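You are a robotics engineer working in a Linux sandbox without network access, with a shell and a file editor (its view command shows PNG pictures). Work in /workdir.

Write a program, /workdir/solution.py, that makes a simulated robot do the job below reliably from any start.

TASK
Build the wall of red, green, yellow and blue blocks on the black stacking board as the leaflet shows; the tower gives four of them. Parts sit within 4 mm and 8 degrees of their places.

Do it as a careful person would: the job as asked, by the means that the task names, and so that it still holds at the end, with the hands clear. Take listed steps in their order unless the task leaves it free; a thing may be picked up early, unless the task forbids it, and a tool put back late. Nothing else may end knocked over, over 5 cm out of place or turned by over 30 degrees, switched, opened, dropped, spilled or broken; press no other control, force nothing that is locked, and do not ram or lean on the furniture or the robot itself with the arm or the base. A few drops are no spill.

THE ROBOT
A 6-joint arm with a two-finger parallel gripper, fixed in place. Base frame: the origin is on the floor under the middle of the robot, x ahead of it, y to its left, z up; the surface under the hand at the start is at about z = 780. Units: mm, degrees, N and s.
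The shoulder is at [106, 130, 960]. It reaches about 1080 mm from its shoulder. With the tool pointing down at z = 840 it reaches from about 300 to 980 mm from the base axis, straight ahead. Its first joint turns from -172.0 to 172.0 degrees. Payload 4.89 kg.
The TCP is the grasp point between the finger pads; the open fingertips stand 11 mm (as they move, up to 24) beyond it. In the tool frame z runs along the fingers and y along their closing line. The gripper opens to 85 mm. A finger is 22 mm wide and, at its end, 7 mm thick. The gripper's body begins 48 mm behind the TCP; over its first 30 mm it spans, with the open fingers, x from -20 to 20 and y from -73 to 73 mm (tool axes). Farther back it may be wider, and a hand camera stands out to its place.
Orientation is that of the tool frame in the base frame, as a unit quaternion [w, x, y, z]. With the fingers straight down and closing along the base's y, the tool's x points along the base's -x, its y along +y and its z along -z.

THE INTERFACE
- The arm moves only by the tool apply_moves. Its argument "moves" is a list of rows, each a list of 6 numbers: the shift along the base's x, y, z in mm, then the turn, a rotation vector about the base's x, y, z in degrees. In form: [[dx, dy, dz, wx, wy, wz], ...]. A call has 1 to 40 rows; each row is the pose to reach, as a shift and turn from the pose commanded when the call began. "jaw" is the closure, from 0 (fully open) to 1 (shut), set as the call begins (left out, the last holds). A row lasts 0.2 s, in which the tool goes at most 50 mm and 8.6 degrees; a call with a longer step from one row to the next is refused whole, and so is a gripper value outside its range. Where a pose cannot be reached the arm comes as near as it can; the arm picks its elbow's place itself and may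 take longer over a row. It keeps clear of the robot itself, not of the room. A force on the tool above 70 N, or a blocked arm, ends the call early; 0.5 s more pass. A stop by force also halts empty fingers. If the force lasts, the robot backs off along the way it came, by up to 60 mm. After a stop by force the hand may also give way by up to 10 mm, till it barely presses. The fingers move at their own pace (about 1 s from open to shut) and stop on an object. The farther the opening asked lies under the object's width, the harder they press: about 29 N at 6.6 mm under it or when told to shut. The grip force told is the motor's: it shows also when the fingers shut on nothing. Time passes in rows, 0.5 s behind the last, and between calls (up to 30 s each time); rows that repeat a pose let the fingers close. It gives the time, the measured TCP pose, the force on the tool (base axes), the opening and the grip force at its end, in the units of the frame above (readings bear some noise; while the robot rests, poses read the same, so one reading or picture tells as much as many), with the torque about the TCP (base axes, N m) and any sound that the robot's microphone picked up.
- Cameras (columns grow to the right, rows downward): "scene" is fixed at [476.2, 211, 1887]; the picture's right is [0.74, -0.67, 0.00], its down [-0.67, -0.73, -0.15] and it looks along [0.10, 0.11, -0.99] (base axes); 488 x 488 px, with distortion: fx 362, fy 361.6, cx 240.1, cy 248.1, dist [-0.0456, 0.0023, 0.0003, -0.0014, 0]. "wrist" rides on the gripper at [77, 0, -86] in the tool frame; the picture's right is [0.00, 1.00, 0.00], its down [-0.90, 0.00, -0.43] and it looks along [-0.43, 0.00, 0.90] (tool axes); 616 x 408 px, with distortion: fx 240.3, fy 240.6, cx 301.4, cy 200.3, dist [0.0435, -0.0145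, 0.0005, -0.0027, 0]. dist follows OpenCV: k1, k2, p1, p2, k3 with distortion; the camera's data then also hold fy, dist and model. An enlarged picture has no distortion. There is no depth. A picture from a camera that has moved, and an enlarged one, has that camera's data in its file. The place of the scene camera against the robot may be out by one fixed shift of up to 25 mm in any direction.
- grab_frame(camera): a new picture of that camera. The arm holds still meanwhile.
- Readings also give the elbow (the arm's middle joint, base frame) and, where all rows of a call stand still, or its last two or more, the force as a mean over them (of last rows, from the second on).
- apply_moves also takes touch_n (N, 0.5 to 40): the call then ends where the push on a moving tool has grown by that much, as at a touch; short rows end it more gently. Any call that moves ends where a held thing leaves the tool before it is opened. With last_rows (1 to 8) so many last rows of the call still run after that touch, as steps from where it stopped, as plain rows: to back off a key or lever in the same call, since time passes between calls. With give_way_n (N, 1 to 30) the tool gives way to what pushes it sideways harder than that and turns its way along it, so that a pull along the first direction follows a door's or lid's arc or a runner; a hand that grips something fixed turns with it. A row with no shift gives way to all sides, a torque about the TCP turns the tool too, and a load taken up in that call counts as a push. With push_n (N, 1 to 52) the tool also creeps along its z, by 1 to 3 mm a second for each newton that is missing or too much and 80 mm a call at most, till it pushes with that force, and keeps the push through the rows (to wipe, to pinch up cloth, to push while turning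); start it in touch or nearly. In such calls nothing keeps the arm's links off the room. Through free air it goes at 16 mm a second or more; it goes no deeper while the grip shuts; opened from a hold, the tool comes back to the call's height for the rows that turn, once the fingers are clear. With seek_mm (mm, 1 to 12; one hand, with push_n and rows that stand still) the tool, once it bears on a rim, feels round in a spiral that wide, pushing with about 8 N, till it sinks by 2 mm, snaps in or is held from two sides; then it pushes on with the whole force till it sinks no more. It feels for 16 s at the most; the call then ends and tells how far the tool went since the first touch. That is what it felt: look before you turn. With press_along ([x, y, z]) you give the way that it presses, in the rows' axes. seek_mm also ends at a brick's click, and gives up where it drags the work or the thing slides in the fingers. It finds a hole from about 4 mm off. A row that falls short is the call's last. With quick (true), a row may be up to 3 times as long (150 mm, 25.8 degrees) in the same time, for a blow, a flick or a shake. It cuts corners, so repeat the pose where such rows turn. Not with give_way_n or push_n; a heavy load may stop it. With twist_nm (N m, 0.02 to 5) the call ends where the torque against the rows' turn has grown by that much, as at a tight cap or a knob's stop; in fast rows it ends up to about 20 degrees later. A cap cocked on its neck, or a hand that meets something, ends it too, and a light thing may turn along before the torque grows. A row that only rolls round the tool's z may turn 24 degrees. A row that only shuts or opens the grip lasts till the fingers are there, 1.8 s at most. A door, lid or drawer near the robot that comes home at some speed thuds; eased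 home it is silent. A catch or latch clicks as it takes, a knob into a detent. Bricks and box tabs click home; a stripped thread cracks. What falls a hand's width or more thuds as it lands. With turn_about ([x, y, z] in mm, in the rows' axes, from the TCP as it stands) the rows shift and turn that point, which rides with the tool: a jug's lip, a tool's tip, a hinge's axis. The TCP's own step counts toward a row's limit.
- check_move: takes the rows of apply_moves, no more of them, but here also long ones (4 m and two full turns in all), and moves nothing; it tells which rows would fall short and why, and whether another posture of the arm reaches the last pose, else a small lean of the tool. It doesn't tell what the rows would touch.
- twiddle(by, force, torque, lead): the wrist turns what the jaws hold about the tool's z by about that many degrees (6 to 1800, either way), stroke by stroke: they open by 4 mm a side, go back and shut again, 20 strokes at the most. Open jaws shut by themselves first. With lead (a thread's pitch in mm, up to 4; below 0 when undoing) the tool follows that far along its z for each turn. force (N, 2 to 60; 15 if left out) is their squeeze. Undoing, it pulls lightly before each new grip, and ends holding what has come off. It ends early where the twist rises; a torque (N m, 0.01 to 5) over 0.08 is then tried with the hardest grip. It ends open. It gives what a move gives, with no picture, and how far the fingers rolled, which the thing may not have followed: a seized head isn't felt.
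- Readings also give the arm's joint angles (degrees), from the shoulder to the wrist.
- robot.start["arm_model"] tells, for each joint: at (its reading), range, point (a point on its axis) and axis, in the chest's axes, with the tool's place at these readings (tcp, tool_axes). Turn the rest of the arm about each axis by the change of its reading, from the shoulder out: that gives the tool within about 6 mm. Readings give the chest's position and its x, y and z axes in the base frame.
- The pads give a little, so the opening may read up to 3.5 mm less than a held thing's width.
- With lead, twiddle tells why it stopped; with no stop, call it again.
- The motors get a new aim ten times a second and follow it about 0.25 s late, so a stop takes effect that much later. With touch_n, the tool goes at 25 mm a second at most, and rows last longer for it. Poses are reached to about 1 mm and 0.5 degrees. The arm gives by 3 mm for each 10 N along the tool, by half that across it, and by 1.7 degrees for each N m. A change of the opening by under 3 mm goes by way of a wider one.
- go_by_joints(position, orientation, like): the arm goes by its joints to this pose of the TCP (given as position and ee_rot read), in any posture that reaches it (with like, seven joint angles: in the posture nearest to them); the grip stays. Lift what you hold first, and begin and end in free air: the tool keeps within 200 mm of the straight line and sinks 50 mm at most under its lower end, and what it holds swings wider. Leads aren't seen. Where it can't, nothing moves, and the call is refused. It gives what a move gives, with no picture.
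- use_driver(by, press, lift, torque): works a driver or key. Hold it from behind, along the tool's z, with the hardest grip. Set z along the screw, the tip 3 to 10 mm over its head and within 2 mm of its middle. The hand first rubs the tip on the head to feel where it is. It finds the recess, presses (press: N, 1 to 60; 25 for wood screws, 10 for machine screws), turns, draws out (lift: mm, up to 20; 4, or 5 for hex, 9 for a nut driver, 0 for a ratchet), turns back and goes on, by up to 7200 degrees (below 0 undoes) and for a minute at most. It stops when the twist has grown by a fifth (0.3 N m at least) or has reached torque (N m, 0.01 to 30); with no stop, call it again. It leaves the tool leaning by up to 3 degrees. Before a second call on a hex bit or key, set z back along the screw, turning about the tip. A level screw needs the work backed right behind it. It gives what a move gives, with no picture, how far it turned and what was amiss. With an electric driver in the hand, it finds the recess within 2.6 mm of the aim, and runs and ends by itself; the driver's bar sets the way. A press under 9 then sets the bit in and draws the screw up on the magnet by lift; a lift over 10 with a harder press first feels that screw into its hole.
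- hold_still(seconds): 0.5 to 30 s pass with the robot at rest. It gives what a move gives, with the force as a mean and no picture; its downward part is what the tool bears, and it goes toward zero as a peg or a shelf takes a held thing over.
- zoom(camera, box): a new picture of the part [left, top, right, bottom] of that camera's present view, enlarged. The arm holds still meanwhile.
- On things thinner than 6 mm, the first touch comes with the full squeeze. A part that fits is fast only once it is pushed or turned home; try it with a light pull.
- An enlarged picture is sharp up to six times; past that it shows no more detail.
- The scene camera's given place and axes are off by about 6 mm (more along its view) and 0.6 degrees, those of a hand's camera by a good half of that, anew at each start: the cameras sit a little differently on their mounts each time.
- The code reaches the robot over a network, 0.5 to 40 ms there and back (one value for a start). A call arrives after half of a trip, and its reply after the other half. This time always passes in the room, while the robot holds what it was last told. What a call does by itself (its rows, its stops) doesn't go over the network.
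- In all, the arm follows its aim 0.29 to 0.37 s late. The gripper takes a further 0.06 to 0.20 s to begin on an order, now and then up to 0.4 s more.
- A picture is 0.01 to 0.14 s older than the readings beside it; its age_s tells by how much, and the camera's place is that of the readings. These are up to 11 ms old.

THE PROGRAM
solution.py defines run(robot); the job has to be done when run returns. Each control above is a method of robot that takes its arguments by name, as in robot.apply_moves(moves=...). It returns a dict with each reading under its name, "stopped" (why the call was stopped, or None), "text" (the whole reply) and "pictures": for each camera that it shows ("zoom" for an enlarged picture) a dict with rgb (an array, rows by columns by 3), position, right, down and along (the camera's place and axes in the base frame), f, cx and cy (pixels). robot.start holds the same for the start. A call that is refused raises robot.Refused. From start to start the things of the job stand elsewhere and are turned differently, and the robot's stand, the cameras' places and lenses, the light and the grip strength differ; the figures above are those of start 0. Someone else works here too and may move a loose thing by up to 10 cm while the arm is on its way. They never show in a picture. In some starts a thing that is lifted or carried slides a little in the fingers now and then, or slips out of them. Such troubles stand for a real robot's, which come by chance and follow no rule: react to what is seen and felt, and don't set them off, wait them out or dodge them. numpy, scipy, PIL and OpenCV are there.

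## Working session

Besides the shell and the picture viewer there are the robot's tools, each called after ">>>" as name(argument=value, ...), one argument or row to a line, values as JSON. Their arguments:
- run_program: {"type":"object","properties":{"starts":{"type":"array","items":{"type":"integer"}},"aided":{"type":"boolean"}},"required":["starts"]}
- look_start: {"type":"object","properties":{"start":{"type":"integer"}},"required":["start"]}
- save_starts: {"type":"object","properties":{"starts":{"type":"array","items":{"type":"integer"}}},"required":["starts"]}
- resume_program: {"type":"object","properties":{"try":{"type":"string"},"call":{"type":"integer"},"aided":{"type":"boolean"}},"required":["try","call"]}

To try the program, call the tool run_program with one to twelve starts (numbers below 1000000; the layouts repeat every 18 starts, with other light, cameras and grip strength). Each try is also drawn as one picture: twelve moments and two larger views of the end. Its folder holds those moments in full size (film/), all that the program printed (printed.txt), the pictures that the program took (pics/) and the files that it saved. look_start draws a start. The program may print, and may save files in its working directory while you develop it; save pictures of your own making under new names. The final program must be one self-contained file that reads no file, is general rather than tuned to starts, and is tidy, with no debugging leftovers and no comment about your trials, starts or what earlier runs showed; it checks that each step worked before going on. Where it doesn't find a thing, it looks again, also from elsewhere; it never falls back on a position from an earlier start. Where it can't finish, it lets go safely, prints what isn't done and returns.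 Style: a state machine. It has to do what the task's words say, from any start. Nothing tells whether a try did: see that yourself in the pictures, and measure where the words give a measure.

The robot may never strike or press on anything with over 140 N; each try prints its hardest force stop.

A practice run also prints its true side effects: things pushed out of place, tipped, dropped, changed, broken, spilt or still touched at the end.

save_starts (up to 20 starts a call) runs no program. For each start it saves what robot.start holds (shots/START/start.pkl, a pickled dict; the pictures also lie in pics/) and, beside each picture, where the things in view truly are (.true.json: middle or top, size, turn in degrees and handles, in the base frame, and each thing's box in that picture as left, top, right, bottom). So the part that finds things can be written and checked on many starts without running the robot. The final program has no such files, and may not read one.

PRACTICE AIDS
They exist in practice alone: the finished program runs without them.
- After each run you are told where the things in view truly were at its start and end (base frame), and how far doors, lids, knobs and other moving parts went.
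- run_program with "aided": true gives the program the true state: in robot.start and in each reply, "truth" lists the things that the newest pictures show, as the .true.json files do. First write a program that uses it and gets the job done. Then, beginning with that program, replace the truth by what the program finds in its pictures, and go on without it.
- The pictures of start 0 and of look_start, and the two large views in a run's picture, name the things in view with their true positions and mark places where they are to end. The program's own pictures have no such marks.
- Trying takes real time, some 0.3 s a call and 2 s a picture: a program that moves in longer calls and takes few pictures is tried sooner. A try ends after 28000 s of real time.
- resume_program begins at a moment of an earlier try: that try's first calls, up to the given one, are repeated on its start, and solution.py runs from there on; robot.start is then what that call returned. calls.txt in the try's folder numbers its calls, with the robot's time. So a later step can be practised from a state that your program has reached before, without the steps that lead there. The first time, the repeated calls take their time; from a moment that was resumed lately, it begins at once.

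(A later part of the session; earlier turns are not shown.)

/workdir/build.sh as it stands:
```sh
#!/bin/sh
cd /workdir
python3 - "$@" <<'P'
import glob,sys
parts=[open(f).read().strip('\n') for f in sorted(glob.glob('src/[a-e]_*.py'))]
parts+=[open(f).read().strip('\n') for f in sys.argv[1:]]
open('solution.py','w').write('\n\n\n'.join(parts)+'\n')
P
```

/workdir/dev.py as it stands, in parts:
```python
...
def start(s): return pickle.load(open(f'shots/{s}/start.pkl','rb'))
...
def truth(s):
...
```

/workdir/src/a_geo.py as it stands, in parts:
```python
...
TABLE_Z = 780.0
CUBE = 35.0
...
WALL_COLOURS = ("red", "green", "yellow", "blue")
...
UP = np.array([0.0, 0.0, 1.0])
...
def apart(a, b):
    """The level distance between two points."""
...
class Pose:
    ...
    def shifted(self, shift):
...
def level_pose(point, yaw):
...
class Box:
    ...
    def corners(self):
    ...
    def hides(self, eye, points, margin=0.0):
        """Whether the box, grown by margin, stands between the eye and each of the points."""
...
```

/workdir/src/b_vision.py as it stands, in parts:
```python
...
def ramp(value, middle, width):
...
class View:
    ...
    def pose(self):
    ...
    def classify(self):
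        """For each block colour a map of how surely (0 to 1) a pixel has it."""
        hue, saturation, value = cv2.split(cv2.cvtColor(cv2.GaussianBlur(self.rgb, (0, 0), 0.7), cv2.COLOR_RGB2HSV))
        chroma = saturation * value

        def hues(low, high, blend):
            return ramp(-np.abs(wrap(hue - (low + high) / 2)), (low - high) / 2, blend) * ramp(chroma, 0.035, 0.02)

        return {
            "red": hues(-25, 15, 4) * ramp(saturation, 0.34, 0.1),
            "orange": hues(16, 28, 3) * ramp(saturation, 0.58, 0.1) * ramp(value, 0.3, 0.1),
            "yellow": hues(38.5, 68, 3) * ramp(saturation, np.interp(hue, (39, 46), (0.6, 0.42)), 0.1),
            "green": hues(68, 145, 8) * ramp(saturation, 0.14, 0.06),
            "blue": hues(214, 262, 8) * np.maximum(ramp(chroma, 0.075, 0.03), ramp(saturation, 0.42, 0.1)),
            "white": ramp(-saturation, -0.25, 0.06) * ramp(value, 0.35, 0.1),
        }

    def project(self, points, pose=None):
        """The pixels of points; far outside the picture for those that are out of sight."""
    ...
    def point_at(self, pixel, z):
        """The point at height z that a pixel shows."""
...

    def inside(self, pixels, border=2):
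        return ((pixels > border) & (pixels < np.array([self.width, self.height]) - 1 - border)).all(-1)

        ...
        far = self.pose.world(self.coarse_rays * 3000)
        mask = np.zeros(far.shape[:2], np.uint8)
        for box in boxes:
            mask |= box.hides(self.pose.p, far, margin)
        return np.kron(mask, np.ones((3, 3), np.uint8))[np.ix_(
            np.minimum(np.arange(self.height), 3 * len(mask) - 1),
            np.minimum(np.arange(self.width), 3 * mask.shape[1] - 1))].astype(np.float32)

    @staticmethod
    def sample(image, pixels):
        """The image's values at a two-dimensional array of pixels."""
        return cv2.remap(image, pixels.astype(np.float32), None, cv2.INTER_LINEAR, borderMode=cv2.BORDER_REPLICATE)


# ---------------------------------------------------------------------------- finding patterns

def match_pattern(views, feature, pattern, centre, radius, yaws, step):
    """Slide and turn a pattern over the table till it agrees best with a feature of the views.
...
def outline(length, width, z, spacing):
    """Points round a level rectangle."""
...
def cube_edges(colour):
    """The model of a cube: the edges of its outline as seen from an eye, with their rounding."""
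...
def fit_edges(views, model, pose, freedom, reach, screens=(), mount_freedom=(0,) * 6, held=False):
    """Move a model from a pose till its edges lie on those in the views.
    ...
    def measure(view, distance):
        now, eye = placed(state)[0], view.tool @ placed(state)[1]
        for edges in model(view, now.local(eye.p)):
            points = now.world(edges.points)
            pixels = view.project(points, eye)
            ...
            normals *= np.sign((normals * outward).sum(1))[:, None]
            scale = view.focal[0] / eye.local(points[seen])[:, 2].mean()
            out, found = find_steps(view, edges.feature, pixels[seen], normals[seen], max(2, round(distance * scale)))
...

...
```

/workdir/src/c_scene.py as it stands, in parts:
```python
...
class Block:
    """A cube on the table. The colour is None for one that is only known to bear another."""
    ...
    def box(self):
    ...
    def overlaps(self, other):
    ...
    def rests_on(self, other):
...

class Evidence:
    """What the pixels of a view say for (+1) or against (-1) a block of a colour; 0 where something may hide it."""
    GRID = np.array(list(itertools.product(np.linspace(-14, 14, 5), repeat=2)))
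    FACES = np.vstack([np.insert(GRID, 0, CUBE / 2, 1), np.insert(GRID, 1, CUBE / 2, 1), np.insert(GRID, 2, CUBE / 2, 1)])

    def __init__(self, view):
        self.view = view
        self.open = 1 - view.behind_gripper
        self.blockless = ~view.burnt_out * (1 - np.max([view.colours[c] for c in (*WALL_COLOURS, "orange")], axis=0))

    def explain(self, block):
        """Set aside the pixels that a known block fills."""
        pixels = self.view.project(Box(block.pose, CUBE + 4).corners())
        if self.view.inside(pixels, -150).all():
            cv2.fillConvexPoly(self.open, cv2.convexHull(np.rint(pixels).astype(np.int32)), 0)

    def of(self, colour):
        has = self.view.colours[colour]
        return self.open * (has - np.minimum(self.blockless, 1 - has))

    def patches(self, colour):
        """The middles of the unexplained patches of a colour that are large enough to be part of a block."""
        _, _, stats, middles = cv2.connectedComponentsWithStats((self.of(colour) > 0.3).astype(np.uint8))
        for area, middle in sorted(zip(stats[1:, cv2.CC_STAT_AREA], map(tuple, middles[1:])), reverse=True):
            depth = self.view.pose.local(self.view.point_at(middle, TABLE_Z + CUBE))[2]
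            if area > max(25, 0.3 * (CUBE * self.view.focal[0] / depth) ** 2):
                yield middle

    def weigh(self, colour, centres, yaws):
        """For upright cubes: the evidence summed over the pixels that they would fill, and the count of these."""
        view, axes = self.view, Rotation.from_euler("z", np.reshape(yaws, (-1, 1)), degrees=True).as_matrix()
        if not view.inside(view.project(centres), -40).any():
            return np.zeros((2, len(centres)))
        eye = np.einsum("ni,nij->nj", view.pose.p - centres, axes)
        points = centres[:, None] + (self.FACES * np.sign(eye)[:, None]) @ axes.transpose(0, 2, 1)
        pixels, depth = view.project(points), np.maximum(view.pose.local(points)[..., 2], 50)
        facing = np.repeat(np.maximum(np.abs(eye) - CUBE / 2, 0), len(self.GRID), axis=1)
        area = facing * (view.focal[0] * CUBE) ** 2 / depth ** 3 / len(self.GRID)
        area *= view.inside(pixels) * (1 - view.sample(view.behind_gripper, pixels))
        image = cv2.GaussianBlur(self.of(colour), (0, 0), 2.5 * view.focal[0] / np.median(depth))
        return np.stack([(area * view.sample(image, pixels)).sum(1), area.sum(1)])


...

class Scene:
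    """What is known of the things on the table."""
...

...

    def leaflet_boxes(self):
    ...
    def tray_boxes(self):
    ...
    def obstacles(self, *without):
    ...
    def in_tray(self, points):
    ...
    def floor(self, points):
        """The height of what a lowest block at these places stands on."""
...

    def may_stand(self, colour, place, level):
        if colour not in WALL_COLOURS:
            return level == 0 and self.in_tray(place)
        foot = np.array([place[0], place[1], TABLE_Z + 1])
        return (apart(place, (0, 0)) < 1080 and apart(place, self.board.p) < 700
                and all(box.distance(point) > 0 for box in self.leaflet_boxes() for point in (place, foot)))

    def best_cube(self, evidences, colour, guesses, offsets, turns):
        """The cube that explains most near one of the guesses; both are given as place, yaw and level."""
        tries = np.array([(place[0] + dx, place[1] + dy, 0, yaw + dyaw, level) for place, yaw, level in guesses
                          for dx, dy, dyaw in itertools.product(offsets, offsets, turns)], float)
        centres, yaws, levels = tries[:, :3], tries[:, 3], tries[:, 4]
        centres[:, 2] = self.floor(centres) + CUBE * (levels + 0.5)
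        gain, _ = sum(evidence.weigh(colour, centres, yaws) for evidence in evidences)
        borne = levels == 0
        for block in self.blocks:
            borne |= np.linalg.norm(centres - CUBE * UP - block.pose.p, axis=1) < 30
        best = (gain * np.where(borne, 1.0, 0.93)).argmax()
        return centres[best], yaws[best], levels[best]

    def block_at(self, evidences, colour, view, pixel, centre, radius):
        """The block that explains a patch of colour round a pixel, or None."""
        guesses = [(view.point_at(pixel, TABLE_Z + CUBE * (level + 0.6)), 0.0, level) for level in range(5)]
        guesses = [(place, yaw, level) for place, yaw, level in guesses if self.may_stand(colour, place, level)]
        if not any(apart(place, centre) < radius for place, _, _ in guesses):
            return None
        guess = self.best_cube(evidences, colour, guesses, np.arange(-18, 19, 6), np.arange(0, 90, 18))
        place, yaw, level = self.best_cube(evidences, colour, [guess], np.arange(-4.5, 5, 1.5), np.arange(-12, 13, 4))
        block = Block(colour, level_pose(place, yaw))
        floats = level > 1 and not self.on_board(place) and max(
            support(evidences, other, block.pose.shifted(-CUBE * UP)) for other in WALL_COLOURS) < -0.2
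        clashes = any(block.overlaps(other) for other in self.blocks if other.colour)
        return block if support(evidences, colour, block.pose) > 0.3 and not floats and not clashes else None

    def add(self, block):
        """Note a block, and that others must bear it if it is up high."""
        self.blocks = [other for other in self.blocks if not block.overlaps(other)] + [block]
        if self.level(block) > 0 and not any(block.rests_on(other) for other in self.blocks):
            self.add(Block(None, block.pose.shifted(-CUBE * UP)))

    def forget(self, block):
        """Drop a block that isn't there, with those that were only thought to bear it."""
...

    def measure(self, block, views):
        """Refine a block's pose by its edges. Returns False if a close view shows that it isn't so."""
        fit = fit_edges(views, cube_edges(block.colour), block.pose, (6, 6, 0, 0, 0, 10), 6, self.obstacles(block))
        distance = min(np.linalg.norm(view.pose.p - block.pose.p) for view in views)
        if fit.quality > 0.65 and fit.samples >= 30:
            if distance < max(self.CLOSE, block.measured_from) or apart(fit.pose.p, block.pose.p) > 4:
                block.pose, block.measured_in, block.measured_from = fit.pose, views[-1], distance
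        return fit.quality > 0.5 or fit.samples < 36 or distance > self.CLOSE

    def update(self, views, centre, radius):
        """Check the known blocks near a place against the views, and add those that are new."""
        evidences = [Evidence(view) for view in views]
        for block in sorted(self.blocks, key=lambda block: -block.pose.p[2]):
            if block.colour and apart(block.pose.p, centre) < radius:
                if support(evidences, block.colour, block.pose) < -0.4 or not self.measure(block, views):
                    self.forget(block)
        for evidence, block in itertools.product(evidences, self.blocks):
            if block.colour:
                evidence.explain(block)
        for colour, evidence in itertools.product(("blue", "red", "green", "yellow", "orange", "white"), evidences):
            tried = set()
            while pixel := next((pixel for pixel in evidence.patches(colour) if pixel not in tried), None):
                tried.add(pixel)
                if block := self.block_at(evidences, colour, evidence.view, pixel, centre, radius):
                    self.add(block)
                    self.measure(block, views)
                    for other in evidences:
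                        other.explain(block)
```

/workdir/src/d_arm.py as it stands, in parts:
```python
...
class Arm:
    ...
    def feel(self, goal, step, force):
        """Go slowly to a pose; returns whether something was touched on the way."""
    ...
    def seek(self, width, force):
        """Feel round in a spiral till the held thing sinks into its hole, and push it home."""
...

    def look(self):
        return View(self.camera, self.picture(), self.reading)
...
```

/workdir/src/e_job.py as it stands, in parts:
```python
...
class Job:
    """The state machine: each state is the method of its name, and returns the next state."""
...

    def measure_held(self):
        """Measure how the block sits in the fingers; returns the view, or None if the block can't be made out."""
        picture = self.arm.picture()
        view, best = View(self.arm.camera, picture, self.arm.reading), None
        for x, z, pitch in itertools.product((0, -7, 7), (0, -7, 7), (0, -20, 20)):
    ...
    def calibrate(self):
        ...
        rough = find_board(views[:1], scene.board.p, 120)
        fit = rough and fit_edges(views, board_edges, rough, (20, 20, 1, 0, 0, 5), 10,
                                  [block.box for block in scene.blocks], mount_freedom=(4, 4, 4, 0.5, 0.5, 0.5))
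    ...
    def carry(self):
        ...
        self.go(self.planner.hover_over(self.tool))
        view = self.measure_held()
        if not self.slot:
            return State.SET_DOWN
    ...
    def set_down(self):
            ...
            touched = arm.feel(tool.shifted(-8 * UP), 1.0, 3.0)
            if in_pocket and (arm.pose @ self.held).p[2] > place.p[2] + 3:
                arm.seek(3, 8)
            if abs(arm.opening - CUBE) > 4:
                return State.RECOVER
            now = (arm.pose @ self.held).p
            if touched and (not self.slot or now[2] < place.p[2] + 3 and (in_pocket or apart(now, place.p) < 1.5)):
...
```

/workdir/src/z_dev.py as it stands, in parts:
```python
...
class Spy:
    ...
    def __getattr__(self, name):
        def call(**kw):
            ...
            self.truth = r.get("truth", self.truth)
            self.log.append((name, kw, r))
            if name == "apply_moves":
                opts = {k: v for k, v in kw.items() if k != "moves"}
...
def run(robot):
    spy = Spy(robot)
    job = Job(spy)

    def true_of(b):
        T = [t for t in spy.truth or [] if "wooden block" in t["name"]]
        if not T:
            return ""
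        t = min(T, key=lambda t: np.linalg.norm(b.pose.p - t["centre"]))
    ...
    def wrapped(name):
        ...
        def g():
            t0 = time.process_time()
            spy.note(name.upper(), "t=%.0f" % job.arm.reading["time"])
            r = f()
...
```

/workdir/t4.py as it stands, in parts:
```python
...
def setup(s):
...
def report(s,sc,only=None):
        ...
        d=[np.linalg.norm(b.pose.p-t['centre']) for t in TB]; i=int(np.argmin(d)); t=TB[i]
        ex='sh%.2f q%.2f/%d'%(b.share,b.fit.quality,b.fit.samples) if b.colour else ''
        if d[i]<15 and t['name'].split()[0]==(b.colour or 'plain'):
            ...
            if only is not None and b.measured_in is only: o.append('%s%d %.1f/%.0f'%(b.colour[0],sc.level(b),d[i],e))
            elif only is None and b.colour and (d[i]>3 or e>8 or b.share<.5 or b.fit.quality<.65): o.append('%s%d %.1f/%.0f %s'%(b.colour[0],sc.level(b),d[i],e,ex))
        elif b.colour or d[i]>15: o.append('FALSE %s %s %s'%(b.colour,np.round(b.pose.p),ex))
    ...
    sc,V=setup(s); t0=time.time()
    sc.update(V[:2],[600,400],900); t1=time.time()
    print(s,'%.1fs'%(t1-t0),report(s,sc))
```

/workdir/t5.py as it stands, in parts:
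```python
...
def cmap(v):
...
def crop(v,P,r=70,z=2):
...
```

```bash
cd /workdir
python3 - <<'E'
p='src/c_scene.py'; s=open(p).read()
a=s.index('class Evidence'); b=s.index('class Scene')
s=s[:a]+'''class Evidence:
    """What the pixels of a view say for (+1) or against (-1) a block of a colour; 0 where something may hide it."""
    GRID = np.array(list(itertools.product(np.linspace(-13, 13, 4), repeat=2)))
    FACES = np.vstack([np.insert(GRID, 0, CUBE / 2, 1), np.insert(GRID, 1, CUBE / 2, 1), np.insert(GRID, 2, CUBE / 2, 1)])

    def __init__(self, view):
        self.view = view
        self.open = 1 - view.behind_gripper
        self.blockless = ~view.burnt_out * (1 - np.max([view.colours[c] for c in (*WALL_COLOURS, "orange")], axis=0))
        self.maps = {}

    def explain(self, block):
        """Set aside the pixels that a known block fills."""
        pixels = self.view.project(Box(block.pose, CUBE + 3).corners())
        if self.view.inside(pixels, -150).all():
            cv2.fillConvexPoly(self.open, cv2.convexHull(np.rint(pixels).astype(np.int32)), 0)
            self.maps = {}

    def of(self, colour, blur=0):
        """A map with two layers: the evidence, and how much the pixel says either way."""
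        if (colour, blur) not in self.maps:
            has = self.view.colours[colour]
            says = self.open * (has - np.minimum(self.blockless, 1 - has))
            self.maps[colour, blur] = cv2.blur(np.dstack([says, np.abs(says)]), (2 * blur + 1,) * 2)
        return self.maps[colour, blur]

    def patches(self, colour):
        """The middles of the unexplained patches of a colour that are large enough to be part of a block."""
        _, _, stats, middles = cv2.connectedComponentsWithStats((self.of(colour)[..., 0] > 0.3).astype(np.uint8))
        for area, middle in sorted(zip(stats[1:, cv2.CC_STAT_AREA], map(tuple, middles[1:])), reverse=True):
            if area > 25 and area > 0.3 * (CUBE * self.view.scale(self.view.point_at(middle, TABLE_Z + CUBE))) ** 2:
                yield middle

    def weigh(self, colour, centres, yaws):
        """For upright cubes, sums over the pixels that they would fill: of the two layers, and of the pixels."""
        view = self.view
        if not view.inside(view.project(centres), -40).any():
            return np.zeros((3, len(centres)))
        axes = Rotation.from_euler("z", np.reshape(yaws, (-1, 1)), degrees=True).as_matrix()
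        eye = np.einsum("ni,nij->nj", view.pose.p - centres, axes)
        pixels = view.project(centres[:, None] + (self.FACES * np.sign(eye)[:, None]) @ axes.transpose(0, 2, 1))
        scale = view.scale(centres)
        faces = np.maximum(np.abs(eye) - CUBE / 2, 0) * (CUBE ** 2 * scale ** 3 / view.focal[0])[:, None]
        area = np.repeat(faces / len(self.GRID), len(self.GRID), axis=1) * view.inside(pixels)
        layers = view.sample(self.of(colour, int(round(4.5 * np.median(scale)))), pixels)
        return np.vstack([np.einsum("nk,nkl->ln", area, layers), area.sum(1)])


def support(evidences, colour, pose):
    """How far (-1 to 1) the views speak for a block of this colour at this pose; near 0 if it would be hidden."""
    gain, telling, area = sum(evidence.weigh(colour, pose.p[None], pose.yaw) for evidence in evidences)[:, 0]
    return gain / (max(telling, 0.3 * area) + 30)


'''+s[b:]
s=s.replace('''        gain, _ = sum(evidence.weigh(colour, centres, yaws) for evidence in evidences)
        borne = levels == 0
        for block in self.blocks:
            borne |= np.linalg.norm(centres - CUBE * UP - block.pose.p, axis=1) < 30
        best = (gain * np.where(borne, 1.0, 0.93)).argmax()
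''','''        gain = sum(evidence.weigh(colour, centres, yaws)[0] for evidence in evidences)
        best = (gain * np.where(self.borne(centres, levels), 1.0, 0.93)).argmax()
''')
s=s.replace('''    def may_stand(self''','''    def borne(self, places, levels):
        """Whether blocks at these places and levels would stand on the floor or on a known block."""
        return np.any([levels == 0] + [np.linalg.norm(places - CUBE * UP - block.pose.p, axis=-1) < 32
                                       for block in self.blocks], axis=0)

    def may_stand(self''')
a=s.index('    def block_at'); b=s.index('    def add(self')
s=s[:a]+'''    def block_at(self, evidences, colour, view, pixel, centre, radius):
        """The block that explains a patch of colour round a pixel, or None."""
        guesses = [(view.point_at(pixel, TABLE_Z + CUBE * (level + 0.6)), 0.0, level) for level in range(5)]
        maybe_printed = any(box.hides(view.pose.p, guesses[0][0]) for box in self.leaflet_boxes())
        guesses = [(place, yaw, level) for place, yaw, level in guesses
                   if self.may_stand(colour, place, level) and (self.borne(place, level) or not maybe_printed)]
        if not any(apart(place, centre) < radius for place, _, _ in guesses):
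            return None
        guess = self.best_cube(evidences, colour, guesses, np.arange(-18, 19, 6), np.arange(0, 90, 18))
        place, yaw, level = self.best_cube(evidences, colour, [guess], np.arange(-4, 5, 2), np.arange(-12, 13, 4))
        block = Block(colour, level_pose(place, yaw))
        if support(evidences, colour, block.pose) < (0.2 if colour == "white" else 0.5):
            return None
        if any(block.overlaps(other) for other in self.blocks if other.colour):
            return None
        fit = self.measure(block, [evidence.view for evidence in evidences])
        return block if self.borne(place, level) or fit.quality > 0.45 and fit.quality * fit.samples > 28 else None

'''+s[b:]
a=s.index('    def measure(self')
s=s[:a]+'''    def measure(self, block, views):
        """Refine a block's pose by its edges, unless it has been measured better before; returns the fit."""
        others = [other for other in self.blocks if other is block or other.overlaps(block)]
        fit = fit_edges(views, cube_edges(block.colour), block.pose, (6, 6, 0, 0, 0, 10), 6, self.obstacles(*others))
        distance = min(np.linalg.norm(view.pose.p - block.pose.p) for view in views)
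        if fit.quality > 0.65 and fit.samples >= 30:
            if distance < max(self.CLOSE, block.measured_from) or apart(fit.pose.p, block.pose.p) > 4:
                block.pose, block.measured_in, block.measured_from = fit.pose, views[-1], distance
        return fit

    def still_there(self, block, evidences):
        if support(evidences, block.colour, block.pose) < -0.4:
            return False
        views = [evidence.view for evidence in evidences]
        fit = self.measure(block, views)
        close = np.linalg.norm(views[-1].pose.p - block.pose.p) < self.CLOSE
        return fit.quality > 0.5 or fit.samples < 36 or not close

    def update(self, views, centre, radius):
        """Check the known blocks near a place against the views, and add those that are new."""
        evidences = [Evidence(view) for view in views]
        for block in sorted(self.blocks, key=lambda block: -block.pose.p[2]):
            if block.colour and apart(block.pose.p, centre) < radius and not self.still_there(block, evidences):
                self.forget(block)
        for evidence, block in itertools.product(evidences, self.blocks):
            if block.colour:
                evidence.explain(block)
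        for colour, evidence in itertools.product(("blue", "red", "green", "yellow", "orange", "white"), evidences):
            tried, pixels = set(), evidence.patches(colour)
            while pixel := next((pixel for pixel in pixels if pixel not in tried), None):
                tried.add(pixel)
                if block := self.block_at(evidences, colour, evidence.view, pixel, centre, radius):
                    self.add(block)
                    for other in evidences:
                        other.explain(block)
                    pixels = evidence.patches(colour)
'''
open(p,'w').write(s)

p='src/b_vision.py'; s=open(p).read()
s=s.replace('''    def inside(self, pixels''','''    def scale(self, points):
        """Pixels per mm at these points."""
        return self.focal[0] / np.maximum(self.pose.local(points)[..., 2], 50)

    def inside(self, pixels''')
s=s.replace("scale = view.focal[0] / eye.local(points[seen])[:, 2].mean()","scale = view.scale(points[seen]).mean()")
open(p,'w').write(s)

p='src/d_arm.py'; s=open(p).read()
s=s.replace('''    def look(self):''','''    def close_up(self, box):
        """An enlarged picture of a box."""
        whole = self.robot.start["pictures"]["wrist"]
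        local = (self.pose @ self.camera.mount).local(box.corners())
        pixels = local[:, :2] / local[:, 2:] * whole["f"] + (whole["cx"], whole["cy"])
        frame = np.clip([pixels.min(0), pixels.max(0)], 0, whole["rgb"].shape[1::-1])
        return self.robot.zoom(camera="wrist", box=frame.astype(int).ravel().tolist())["pictures"]["zoom"]

    def look(self):''')
open(p,'w').write(s)

p='src/e_job.py'; s=open(p).read()
s=s.replace("(20, 20, 1, 0, 0, 5), 10","(20, 20, 0, 0, 0, 5), 10")
s=s.replace('''    def measure_held(self):
        """Measure how the block sits in the fingers; returns the view, or None if the block can't be made out."""
        picture = self.arm.picture()
''','''    def measure_held(self, picture):
        """Measure how the block sits in the fingers; returns the view, or None if the block can't be made out."""
''')
s=s.replace("view = self.measure_held()","view = self.measure_held(self.arm.picture())")
s=s.replace("            self.measure_held()\n","            self.measure_held(arm.close_up(Box(arm.pose @ self.held, CUBE + 16)))\n")
s=s.replace('''            if in_pocket and (arm.pose @ self.held).p[2] > place.p[2] + 3:
                arm.seek(3, 8)
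''','''            if in_pocket and (arm.pose @ self.held).p[2] > place.p[2] + 3:
                arm.feel(arm.aim.shifted(-10 * UP), 1.0, 10.0)
            if in_pocket and (arm.pose @ self.held).p[2] > place.p[2] + 3:
                arm.seek(3, 8)
''')
s=s.replace('''                if fit.quality > 0.65 and fit.samples >= 30:
                    if apart''','''                if fit.samples < 30 and not search:
                    return True
                if fit.quality > 0.65:
                    if apart''')
open(p,'w').write(s)

p='src/z_dev.py'; s=open(p).read()
s=s.replace("            self.log.append((name, kw, r))\n",'''            e = dict(r)
            if e.get("pictures"):
                e["pictures"] = {k: dict(v, rgb=cv2.imencode(".png", v["rgb"])[1]) for k, v in e["pictures"].items()}
            self.log.append((name, kw, e, dict(self.info())))
''')
s=s.replace("    job = Job(spy)\n",'''    job = Job(spy)
    now = [None]
    P = lambda p: p and (p.p, p.R)
    spy.info = lambda: dict(state=now[0], held=P(job.held), board=P(job.scene.board), mount=P(job.arm.camera.mount), tray=P(job.scene.tray), leaflet=P(job.scene.leaflet),
                            colour=job.block and job.block.colour, target=job.block and P(job.block.pose), slot=job.slot and tuple(job.slot), blocks=[(b.colour, P(b.pose), b.measured_from) for b in job.scene.blocks])
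''')
s=s.replace("            t0 = time.process_time()\n","            t0 = time.process_time(); now[0] = name\n")
open(p,'w').write(s)
E
./build.sh src/z_dev.py; sed -i "s/ex='sh%.2f q%.2f\/%d'%(b.share,b.fit.quality,b.fit.samples) if b.colour else ''/ex='m%.0f'%b.measured_from/; s/ or b.share<.5 or b.fit.quality<.65//" t4.py; sed -i "s/sc.update(V\[:2\],/sc.update(V[:3]+V[3:6],/" t4.py; python3 t4.py 2>&1 | cut -c1-300
```

```text
0 2.1s FALSE white [878.  83. 802.] minf; MISS red wo [507.0, 726.0, 902.0]; MISS red wo [507.0, 726.0, 867.0]; MISS white  [860.0, 94.0, 802.0]
1 2.2s r2 3.3/1 minf; MISS red wo [499.0, 691.0, 902.0]
2 1.7s r1 3.3/9 minf; FALSE yellow [762.  19. 802.] m482; MISS yellow [748.0, 26.0, 802.0]; MISS blue w [443.0, 731.0, 937.0]; MISS red wo [443.0, 731.0, 902.0]; MISS red wo [442.0, 731.0, 867.0]; MISS white  [718.0, 119.0, 802.0]
3 1.9s r1 4.0/6 m343; r3 2.0/27 minf; FALSE white [817.  97. 802.] minf; MISS red wo [459.0, 805.0, 867.0]; MISS white  [793.0, 111.0, 802.0]
4 1.7s r2 9.2/20 minf; MISS red wo [486.0, 767.0, 902.0]; MISS blue w [416.0, 332.0, 797.0]; MISS red wo [487.0, 768.0, 832.0]; MISS orange [692.0, -20.0, 802.0]
5 1.9s MISS red wo [361.0, 778.0, 902.0]; MISS red wo [361.0, 779.0, 832.0]; MISS white  [673.0, 130.0, 802.0]
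6 2.0s r1 3.6/13 m342; r3 1.9/22 m281; FALSE white [687.  85. 802.] minf; MISS red wo [424.0, 817.0, 867.0]; MISS white  [668.0, 97.0, 802.0]
7 1.9s r2 5.2/1 minf; FALSE white [768.  77. 802.] minf; MISS red wo [426.0, 785.0, 902.0]; MISS red wo [427.0, 785.0, 832.0]; MISS white  [752.0, 88.0, 802.0]
8 1.6s r2 8.7/7 minf; w0 11.3/15 minf; MISS red wo [472.0, 780.0, 902.0]; MISS blue w [641.0, 347.0, 797.0]; MISS red wo [472.0, 780.0, 832.0]; MISS orange [730.0, 3.0, 802.0]
9 1.9s FALSE blue [423. 836. 902.] minf; FALSE None [423. 836. 868.] minf; FALSE None [423. 836. 832.] minf; FALSE None [423. 836. 798.] minf; FALSE white [774. 229. 802.] minf; MISS blue w [411.0, 806.0, 937.0]; MISS red wo [411.0, 806.0, 902.0]; MISS red wo [411.0, 806.0, 867.0]; MISS blue w [508.
10 2.4s r2 5.2/2 minf; w0 6.5/38 minf; MISS red wo [373.0, 770.0, 902.0]; MISS red wo [373.0, 770.0, 832.0]
11 1.7s w0 11.1/14 minf; MISS yellow [782.0, -67.0, 802.0]; MISS red wo [428.0, 718.0, 902.0]; MISS red wo [427.0, 718.0, 867.0]
12 2.2s r1 4.1/23 m324; r3 6.5/10 minf; FALSE white [784.  96. 802.] minf; MISS red wo [432.0, 758.0, 867.0]; MISS white  [760.0, 112.0, 802.0]
13 1.8s r2 9.1/28 minf; w0 9.7/30 minf; MISS red wo [430.0, 685.0, 902.0]; MISS red wo [430.0, 686.0, 832.0]
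14 1.6s MISS blue w [511.0, 671.0, 937.0]; MISS red wo [511.0, 671.0, 902.0]; MISS red wo [510.0, 671.0, 867.0]
15 2.0s FALSE white [828.  99. 802.] minf; MISS red wo [504.0, 681.0, 902.0]; MISS red wo [504.0, 681.0, 867.0]; MISS white  [811.0, 116.0, 802.0]
16 2.0s w0 13.9/15 minf; MISS red wo [511.0, 734.0, 902.0]
17 1.7s r2 3.7/6 minf; w0 7.5/10 minf; MISS red wo [454.0, 680.0, 902.0]; MISS red wo [455.0, 680.0, 832.0]
```

```bash
cd /workdir && python3 - <<'E'
p='src/c_scene.py'; s=open(p).read()
s=s.replace("np.linspace(-13, 13, 4)","np.linspace(-14, 14, 5)").replace("4.5 * np.median(scale)","3.5 * np.median(scale)")
s=s.replace('''        for evidence, block in itertools.product(evidences, self.blocks):
            if block.colour:
                evidence.explain(block)
''','''        self.account_for(self.blocks, evidences)
''')
s=s.replace('''                    self.add(block)
                    for other in evidences:
                        other.explain(block)
''','''                    self.add(block)
                    self.account_for(self.blocks[self.blocks.index(block):], evidences)
''')
s=s.replace('''    def update(self''','''    @staticmethod
    def account_for(blocks, evidences):
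        """Set aside the pixels of these blocks, from the top down; those without a colour get the one they show."""
        for block in sorted(blocks, key=lambda block: (not block.colour, -block.pose.p[2])):
            block.colour = block.colour or next((c for c in WALL_COLOURS if support(evidences, c, block.pose) > 0.5), None)
            for evidence in evidences if block.colour else ():
                evidence.explain(block)

    def update(self''')
open(p,'w').write(s)
E
./build.sh src/z_dev.py; python3 t4.py 2>&1 | cut -c1-200
cat > t7.py <<'E'
from t5 import *
def draw(v,sc,im):
    im=(np.clip(im,0,1)*255).astype(np.uint8).copy()
    for b in sc.blocks:
        px=v.project(b.box.corners())
        if v.inside(px,-100).all(): cv2.polylines(im,[cv2.convexHull(np.rint(px*16).astype(np.int32))],True,(255,0,255) if b.colour else (0,255,255),1,cv2.LINE_AA,4)
    return im
if __name__=='__main__':
    rows=[]
    for s in map(int,sys.argv[1:]):
        sc,V=setup(s); sc.update(V[:6],[600,400],900)
        rows.append(np.hstack([draw(V[0],sc,V[0].rgb)[:290],draw(V[0],sc,cmap(V[0]))[:290],draw(V[2],sc,V[2].rgb)[:290]]))
    Image.fromarray(np.vstack(rows)).save('tmp/a.png')
E
python3 t7.py 2 4 8 12
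```

```text
0 2.3s FALSE white [878.  85. 802.] minf; MISS red wo [507.0, 727.0, 832.0]; MISS white  [860.0, 94.0, 802.0]
1 2.2s r2 0.9/9 minf
2 2.1s r1 3.3/9 minf; MISS yellow [748.0, 26.0, 802.0]; MISS blue w [443.0, 731.0, 937.0]; MISS red wo [443.0, 731.0, 902.0]; MISS red wo [442.0, 731.0, 867.0]; MISS white  [718.0, 119.0, 802.0]
3 2.0s FALSE blue [474. 837. 902.] minf; FALSE red [474. 837. 868.] minf; FALSE red [474. 837. 832.] minf; FALSE None [474. 837. 798.] minf; FALSE white [817.  97. 802.] minf; MISS blue w [459.0, 805.
4 2.0s MISS red wo [486.0, 767.0, 867.0]; MISS blue w [416.0, 332.0, 797.0]; MISS orange [692.0, -20.0, 802.0]
5 2.2s MISS red wo [361.0, 778.0, 902.0]; MISS red wo [361.0, 779.0, 832.0]; MISS white  [673.0, 130.0, 802.0]
6 1.8s r2 0.9/9 minf; FALSE white [687.  85. 802.] minf; MISS blue w [214.0, 536.0, 797.0]; MISS white  [668.0, 97.0, 802.0]
7 2.2s FALSE white [770.  75. 802.] minf; MISS red wo [427.0, 785.0, 832.0]; MISS white  [752.0, 88.0, 802.0]
8 1.8s y0 3.1/2 minf; w0 9.5/15 minf; MISS blue w [641.0, 347.0, 797.0]; MISS orange [730.0, 3.0, 802.0]
9 2.3s FALSE blue [423. 836. 902.] minf; FALSE None [423. 836. 868.] minf; FALSE red [423. 836. 832.] minf; FALSE None [423. 836. 798.] minf; FALSE white [774. 229. 802.] minf; MISS blue w [411.0, 806
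10 2.6s w0 8.5/38 minf; MISS red wo [373.0, 770.0, 832.0]
11 1.8s w0 11.1/10 minf; MISS yellow [782.0, -67.0, 802.0]; MISS blue w [427.0, 718.0, 937.0]; MISS red wo [428.0, 718.0, 902.0]; MISS red wo [427.0, 718.0, 867.0]
12 2.0s r2 0.8/8 minf; FALSE white [784.  96. 802.] minf; MISS white  [760.0, 112.0, 802.0]
13 1.8s r2 1.2/8 minf; w0 7.8/26 minf; MISS red wo [430.0, 685.0, 902.0]
14 1.8s MISS blue w [511.0, 671.0, 937.0]; MISS red wo [511.0, 671.0, 902.0]; MISS red wo [510.0, 671.0, 867.0]
15 2.1s FALSE white [828.  99. 802.] minf; MISS white  [811.0, 116.0, 802.0]
16 1.8s r2 1.5/8 minf; FALSE white [889. 108. 802.] minf; MISS white  [874.0, 111.0, 802.0]
17 1.8s w0 6.6/14 minf; MISS blue w [454.0, 680.0, 937.0]; MISS red wo [454.0, 680.0, 902.0]; MISS red wo [454.0, 680.0, 867.0]; MISS red wo [455.0, 680.0, 832.0]; MISS plain  [455.0, 680.0, 797.0]
```

View /workdir/tmp/a.png

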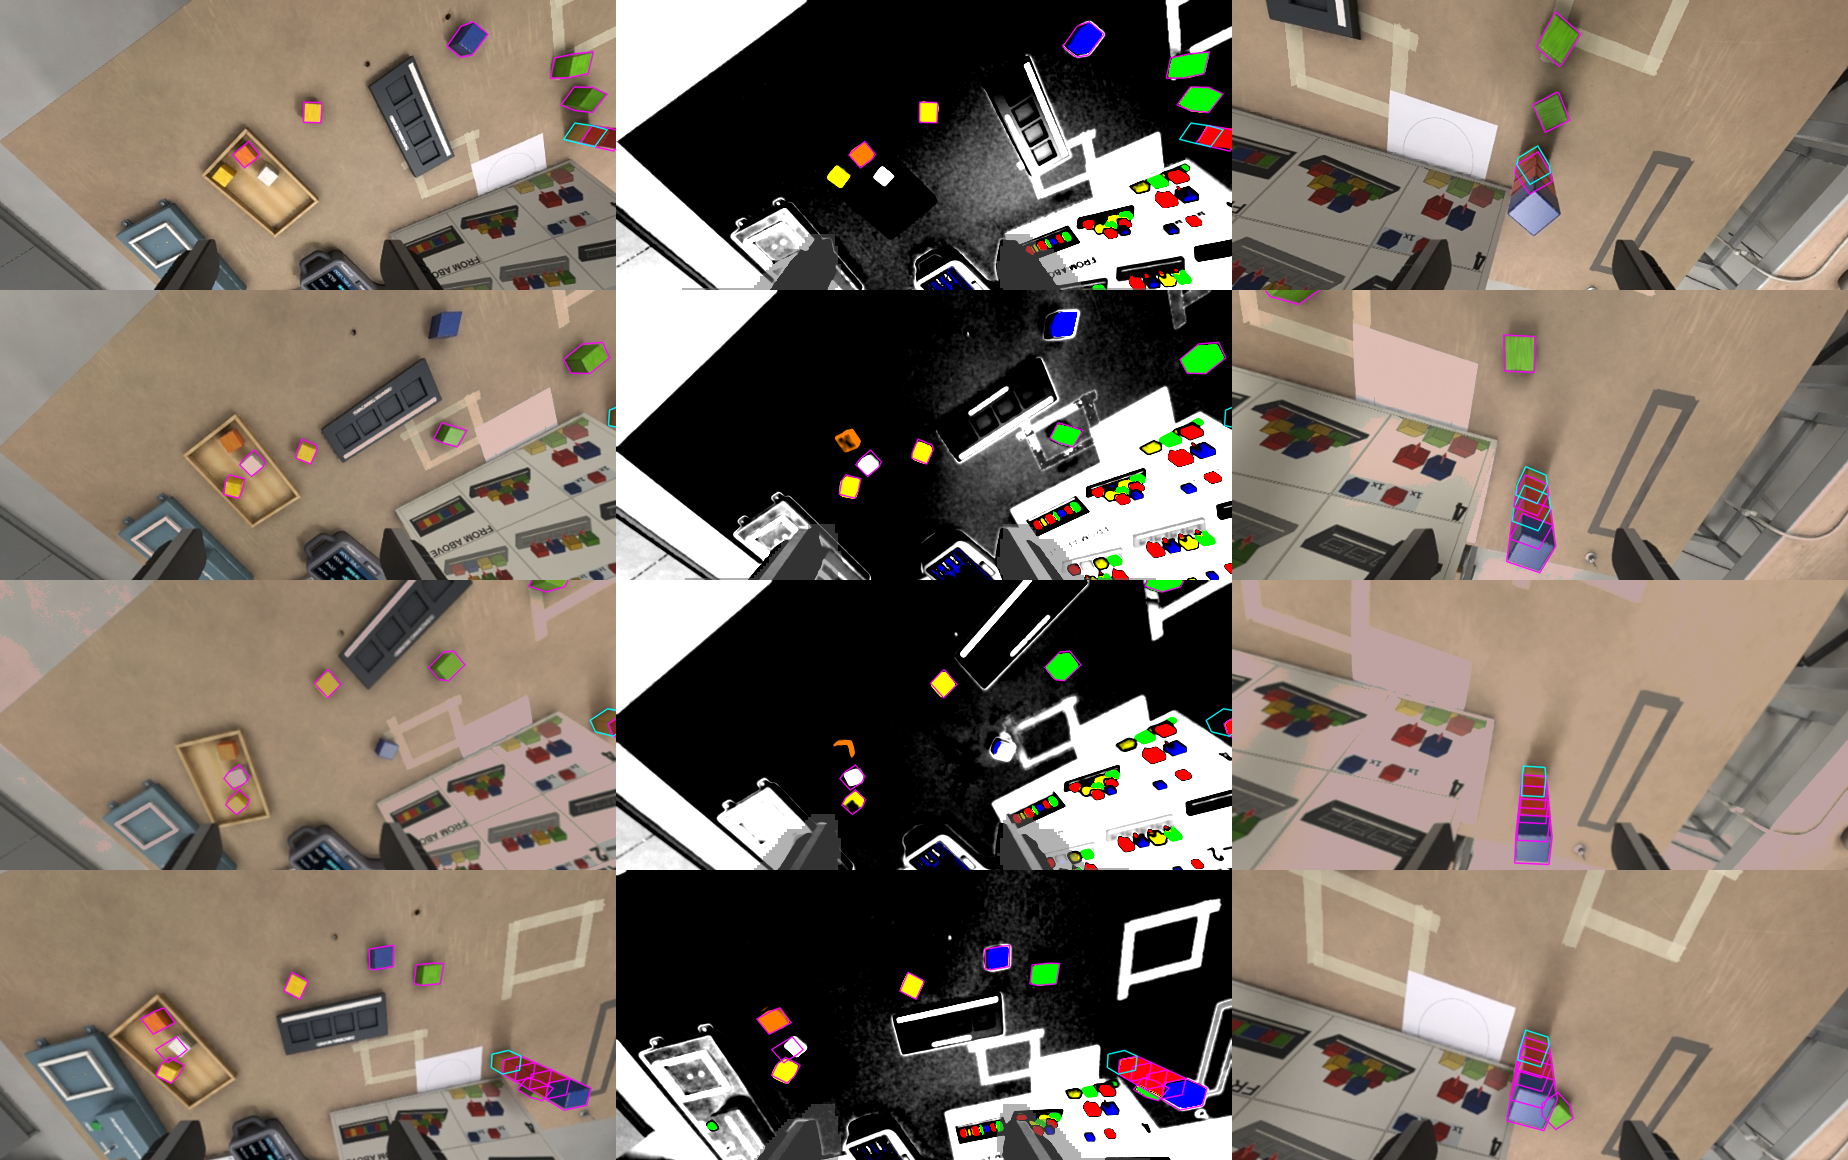

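```bash
cd /workdir && cat > t8.py <<'E'
from t5 import *
for s,name,z in ((2,'yellow',802),(2,'blue',937),(4,'blue',797),(8,'blue',797),(12,'white',802),(3,'blue',937),(14,'blue',937),(17,'blue',937),(6,'blue',797),(11,'yellow',802)):
    sc,V=setup(s); E=[Evidence(v) for v in V[:6]]
    t=[t for t in truth(s) if t['name'].startswith(name+' w') and t['centre'][2]==z][0]
    p=level_pose(np.array(t['centre'])+[0,0,.5],t['yaw'])
    W=[e.weigh(name,p.p[None],p.yaw)[:,0] for e in E]
    b=Block(name,p); f=sc.measure(b,V[:6])
    print(s,name,z,' '.join('%d/%d/%d'%tuple(w) for w in W),'sup %.2f'%support(E,name,p),'q %.2f/%d'%(f.quality,f.samples))
E
python3 t8.py
```

```text
2 yellow 802 156/306/319 -73/116/147 0/0/0 -20/30/695 0/0/0 0/0/0 sup 0.13 q 0.76/78
2 blue 937 0/0/0 185/445/489 778/1621/1743 0/0/0 0/0/216 0/0/0 sup 0.46 q 0.72/144
4 blue 797 234/649/692 275/378/384 0/0/0 771/2018/2210 0/0/0 505/1194/1240 sup 0.42 q 0.77/288
8 blue 797 71/328/355 141/338/354 0/0/0 0/0/984 0/0/998 0/0/1157 sup 0.18 q 0.87/144
12 white 802 108/356/373 0/0/0 0/0/0 -200/236/256 -206/325/903 -1/1493/1598 sup -0.12 q 0.68/160
3 blue 937 0/0/0 282/444/483 1152/1591/1819 0/0/0 0/0/0 0/0/0 sup 0.69 q 1.00/144
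14 blue 937 0/0/0 279/431/464 1343/1700/1789 0/0/0 0/0/236 0/0/0 sup 0.75 q 0.85/144
17 blue 937 0/0/0 -15/29/592 1371/1801/1943 0/0/0 0/0/0 0/0/0 sup 0.73 q 0.84/102
6 blue 797 0/0/0 202/390/399 0/0/0 0/0/0 0/0/0 0/0/0 sup 0.48 q 0.83/72
11 yellow 802 268/344/361 0/0/0 0/0/0 52/88/1122 0/0/0 0/0/1471 sup 0.35 q 0.98/97
```

```bash
cd /workdir && python3 - <<'E'
p='src/c_scene.py'; s=open(p).read()
s=s.replace('''    def __init__(self, view):
        self.view = view
        self.open = 1 - view.behind_gripper
        self.blockless = ~view.burnt_out * (1 - np.max([view.colours[c] for c in (*WALL_COLOURS, "orange")], axis=0))
        self.maps = {}

    def explain(self, block):
        """Set aside the pixels that a known block fills."""
        pixels = self.view.project(Box(block.pose, CUBE + 3).corners())
        if self.view.inside(pixels, -150).all():
            cv2.fillConvexPoly(self.open, cv2.convexHull(np.rint(pixels).astype(np.int32)), 0)
            self.maps = {}
''','''    def __init__(self, view, screens):
        self.view, self.maps = view, {}
        self.open = 1 - view.behind_gripper
        coloured = np.max([view.colours[colour] for colour in (*WALL_COLOURS, "orange")], axis=0)
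        self.blockless = ~view.burnt_out * (1 - cv2.dilate(coloured, np.ones((3, 3))))
        for box in screens:
            self.blank(self.blockless, box)

    def blank(self, image, box):
        pixels = self.view.project(box.corners())
        if self.view.inside(pixels, -400).all():
            cv2.fillConvexPoly(image, cv2.convexHull(np.rint(pixels).astype(np.int32)), 0)

    def explain(self, block):
        """Set aside the pixels that a known block fills."""
        self.blank(self.open, Box(block.pose, CUBE + 3))
        self.maps = {}
''')
s=s.replace("Evidence(view) for view","Evidence(view, self.tray_boxes()) for view")
a=s.index('    def borne('); b=s.index('    def add(self')
s=s[:a]+'''    def may_stand(self, colour, place, level):
        if colour not in WALL_COLOURS:
            return level == 0 and self.in_tray(place)
        foot = np.array([place[0], place[1], TABLE_Z + 1])
        return (apart(place, (0, 0)) < 1080 and apart(place, self.board.p) < 700
                and all(box.distance(point) > 0 for box in self.leaflet_boxes() for point in (place, foot)))

    def best_cube(self, evidences, colour, place, level):
        """The block near a place and at a level that explains most, and how much that is."""
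        yaw = 0.0
        for offsets, turns in ((range(-18, 19, 6), range(0, 90, 18)), (range(-4, 5, 2), range(-12, 13, 6))):
            tries = np.array(list(itertools.product(offsets, offsets, [0], turns))) + (*place, yaw)
            tries[:, 2] = self.floor(tries[:, :3]) + CUBE * (level + 0.5)
            gains = sum(evidence.weigh(colour, tries[:, :3], tries[:, 3])[0] for evidence in evidences)
            *place, yaw = tries[gains.argmax()]
        return Block(colour, level_pose(place, yaw)), gains.max()

    def block_at(self, evidences, colour, view, pixel, centre, radius):
        """The block that explains a patch of colour round a pixel, or None.

        One that would stand on nothing known must show a clear outline.
        """
        places = {level: view.point_at(pixel, TABLE_Z + CUBE * (level + 0.6)) for level in range(5)}
        places = {level: place for level, place in places.items() if self.may_stand(colour, place, level)}
        if not any(apart(place, centre) < radius for place in places.values()):
            return None
        cubes = [self.best_cube(evidences, colour, place, level) for level, place in places.items()]
        most, best, found = max(gain for _, gain in cubes), 0.0, None
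        for block, gain in cubes:
            share = support(evidences, colour, block.pose) if gain > 0.7 * most else 0.0
            if share < 0.2 or any(block.overlaps(other) for other in self.blocks if other.colour):
                continue
            fit = self.measure(block, [evidence.view for evidence in evidences])
            borne = self.level(block) == 0 or any(block.rests_on(other) for other in self.blocks)
            score = gain / most + fit.quality + 0.1 * borne
            if score > best and (block.measured_in or borne and share > 0.4):
                best, found = score, block
        return found

'''+s[b:]
s=s.replace("support(evidences, c, block.pose) > 0.5)","support(evidences, c, block.pose) > 0.4)")
open(p,'w').write(s)
E
./build.sh src/z_dev.py; python3 t4.py 2>&1 | cut -c1-200
```

```text
0 4.3s FALSE white [880.  83. 802.] minf; MISS white  [860.0, 94.0, 802.0]
1 5.6s r2 0.9/8 minf
2 4.9s FALSE yellow [763.  19. 802.] m481; MISS yellow [748.0, 26.0, 802.0]; MISS red wo [443.0, 731.0, 902.0]; MISS white  [718.0, 119.0, 802.0]
3 3.7s FALSE white [819.  97. 802.] minf; MISS white  [793.0, 111.0, 802.0]
4 4.4s r2 1.3/9 minf; FALSE orange [675.   3. 802.] minf; MISS orange [692.0, -20.0, 802.0]
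5 5.2s MISS red wo [360.0, 778.0, 867.0]; MISS white  [673.0, 130.0, 802.0]
6 4.0s r2 0.9/9 minf; FALSE white [687.  85. 802.] minf; MISS white  [668.0, 97.0, 802.0]
7 5.1s FALSE white [770.  75. 802.] minf; MISS white  [752.0, 88.0, 802.0]
8 3.4s o0 5.6/9 minf; w0 9.5/15 minf
9 3.9s w0 11.4/24 minf
10 5.3s MISS white  [694.0, 204.0, 802.0]
11 3.9s w0 11.1/12 minf; MISS red wo [428.0, 719.0, 832.0]
12 4.4s r2 0.8/8 minf; FALSE white [784.  96. 802.] minf; MISS white  [760.0, 112.0, 802.0]
13 4.6s r2 1.2/8 minf; w0 7.8/26 minf; MISS red wo [430.0, 685.0, 902.0]
14 5.8s 
15 4.5s FALSE white [828.  99. 802.] minf; MISS white  [811.0, 116.0, 802.0]
16 6.8s r2 1.5/8 minf; MISS white  [874.0, 111.0, 802.0]
17 5.4s w0 2.3/10 minf; MISS red wo [455.0, 680.0, 832.0]
```

```bash
cd /workdir && cat > t8.py <<'E'
from t7 import *
rows=[]
for s,name in ((2,'yellow'),(12,'white'),(0,'white')):
    sc,V=setup(s)
    t=[t for t in truth(s) if t['name'].startswith(name+' w') and t['centre'][2]==802][0]
    sc.blocks=[Block(name,level_pose(np.array(t['centre'])+[0,0,.5],t['yaw']))]
    r=[]
    for v in (V[0],V[1],V[3],V[4]):
        v.rgb=draw(v,sc,v.rgb)/255; r.append(crop(v,t['centre'],35,3))
    rows.append(np.hstack(r))
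Image.fromarray(np.vstack(rows)).save('tmp/a.png')
E
python3 t8.py
```

```text
(no output)
```

View /workdir/tmp/a.png

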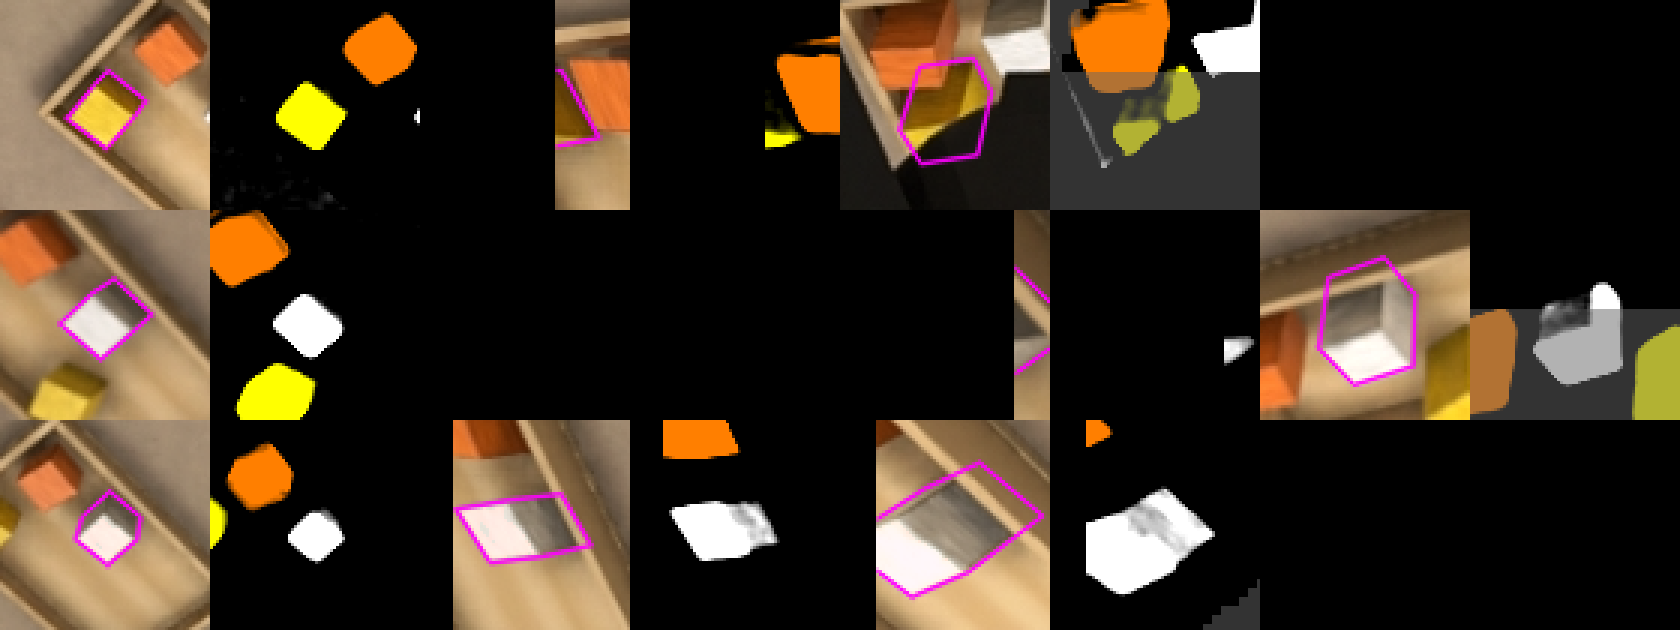

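```bash
cd /workdir && python3 - <<'E'
p='src/c_scene.py'; s=open(p).read()
s=s.replace('''        scale = view.scale(centres)
        faces = np.maximum(np.abs(eye) - CUBE / 2, 0) * (CUBE ** 2 * scale ** 3 / view.focal[0])[:, None]
''','''        scale = view.focal[0] / np.linalg.norm(eye, axis=1, keepdims=True)
        faces = np.maximum(np.abs(eye) - CUBE / 2, 0) * CUBE ** 2 * scale ** 3 / view.focal[0]
''')
open(p,'w').write(s)
p='src/b_vision.py'; s=open(p).read()
s=s.replace('hues(38.5, 68, 3) * ramp(saturation, np.interp(hue, (39, 46), (0.6, 0.42)), 0.1)','hues(32, 68, 3) * ramp(saturation, np.interp(hue, (36, 39, 46), (0.84, 0.62, 0.42)), 0.1)')
s=s.replace('ramp(-saturation, -0.25, 0.06) * ramp(value, 0.35, 0.1)','ramp(-saturation, -0.31, 0.06) * ramp(value, 0.2, 0.1)')
open(p,'w').write(s)
E
./build.sh src/z_dev.py; python3 t4.py 2>&1 | cut -c1-200
```

```text
0 4.2s 
1 5.1s r2 0.9/8 minf
2 4.9s MISS red wo [442.0, 731.0, 867.0]; MISS white  [718.0, 119.0, 802.0]
3 3.5s 
4 4.5s r2 1.3/9 minf; FALSE orange [677.   1. 802.] minf; MISS orange [692.0, -20.0, 802.0]
5 5.7s 
6 4.0s r2 0.9/9 minf
7 5.0s FALSE blue [959. 319. 798.] minf; w0 1.2/8 m422
8 3.6s w0 5.7/9 minf; MISS orange [730.0, 3.0, 802.0]
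9 4.1s w0 6.3/12 minf
10 4.6s w0 6.7/28 minf
11 4.1s MISS red wo [428.0, 719.0, 832.0]
12 4.3s r2 0.8/8 minf
13 4.7s r2 1.2/8 minf; w0 4.6/8 minf; MISS red wo [430.0, 685.0, 902.0]
14 5.4s 
15 4.2s 
16 6.4s r2 1.5/8 minf; w0 6.9/17 minf
17 4.9s MISS red wo [455.0, 680.0, 832.0]
```

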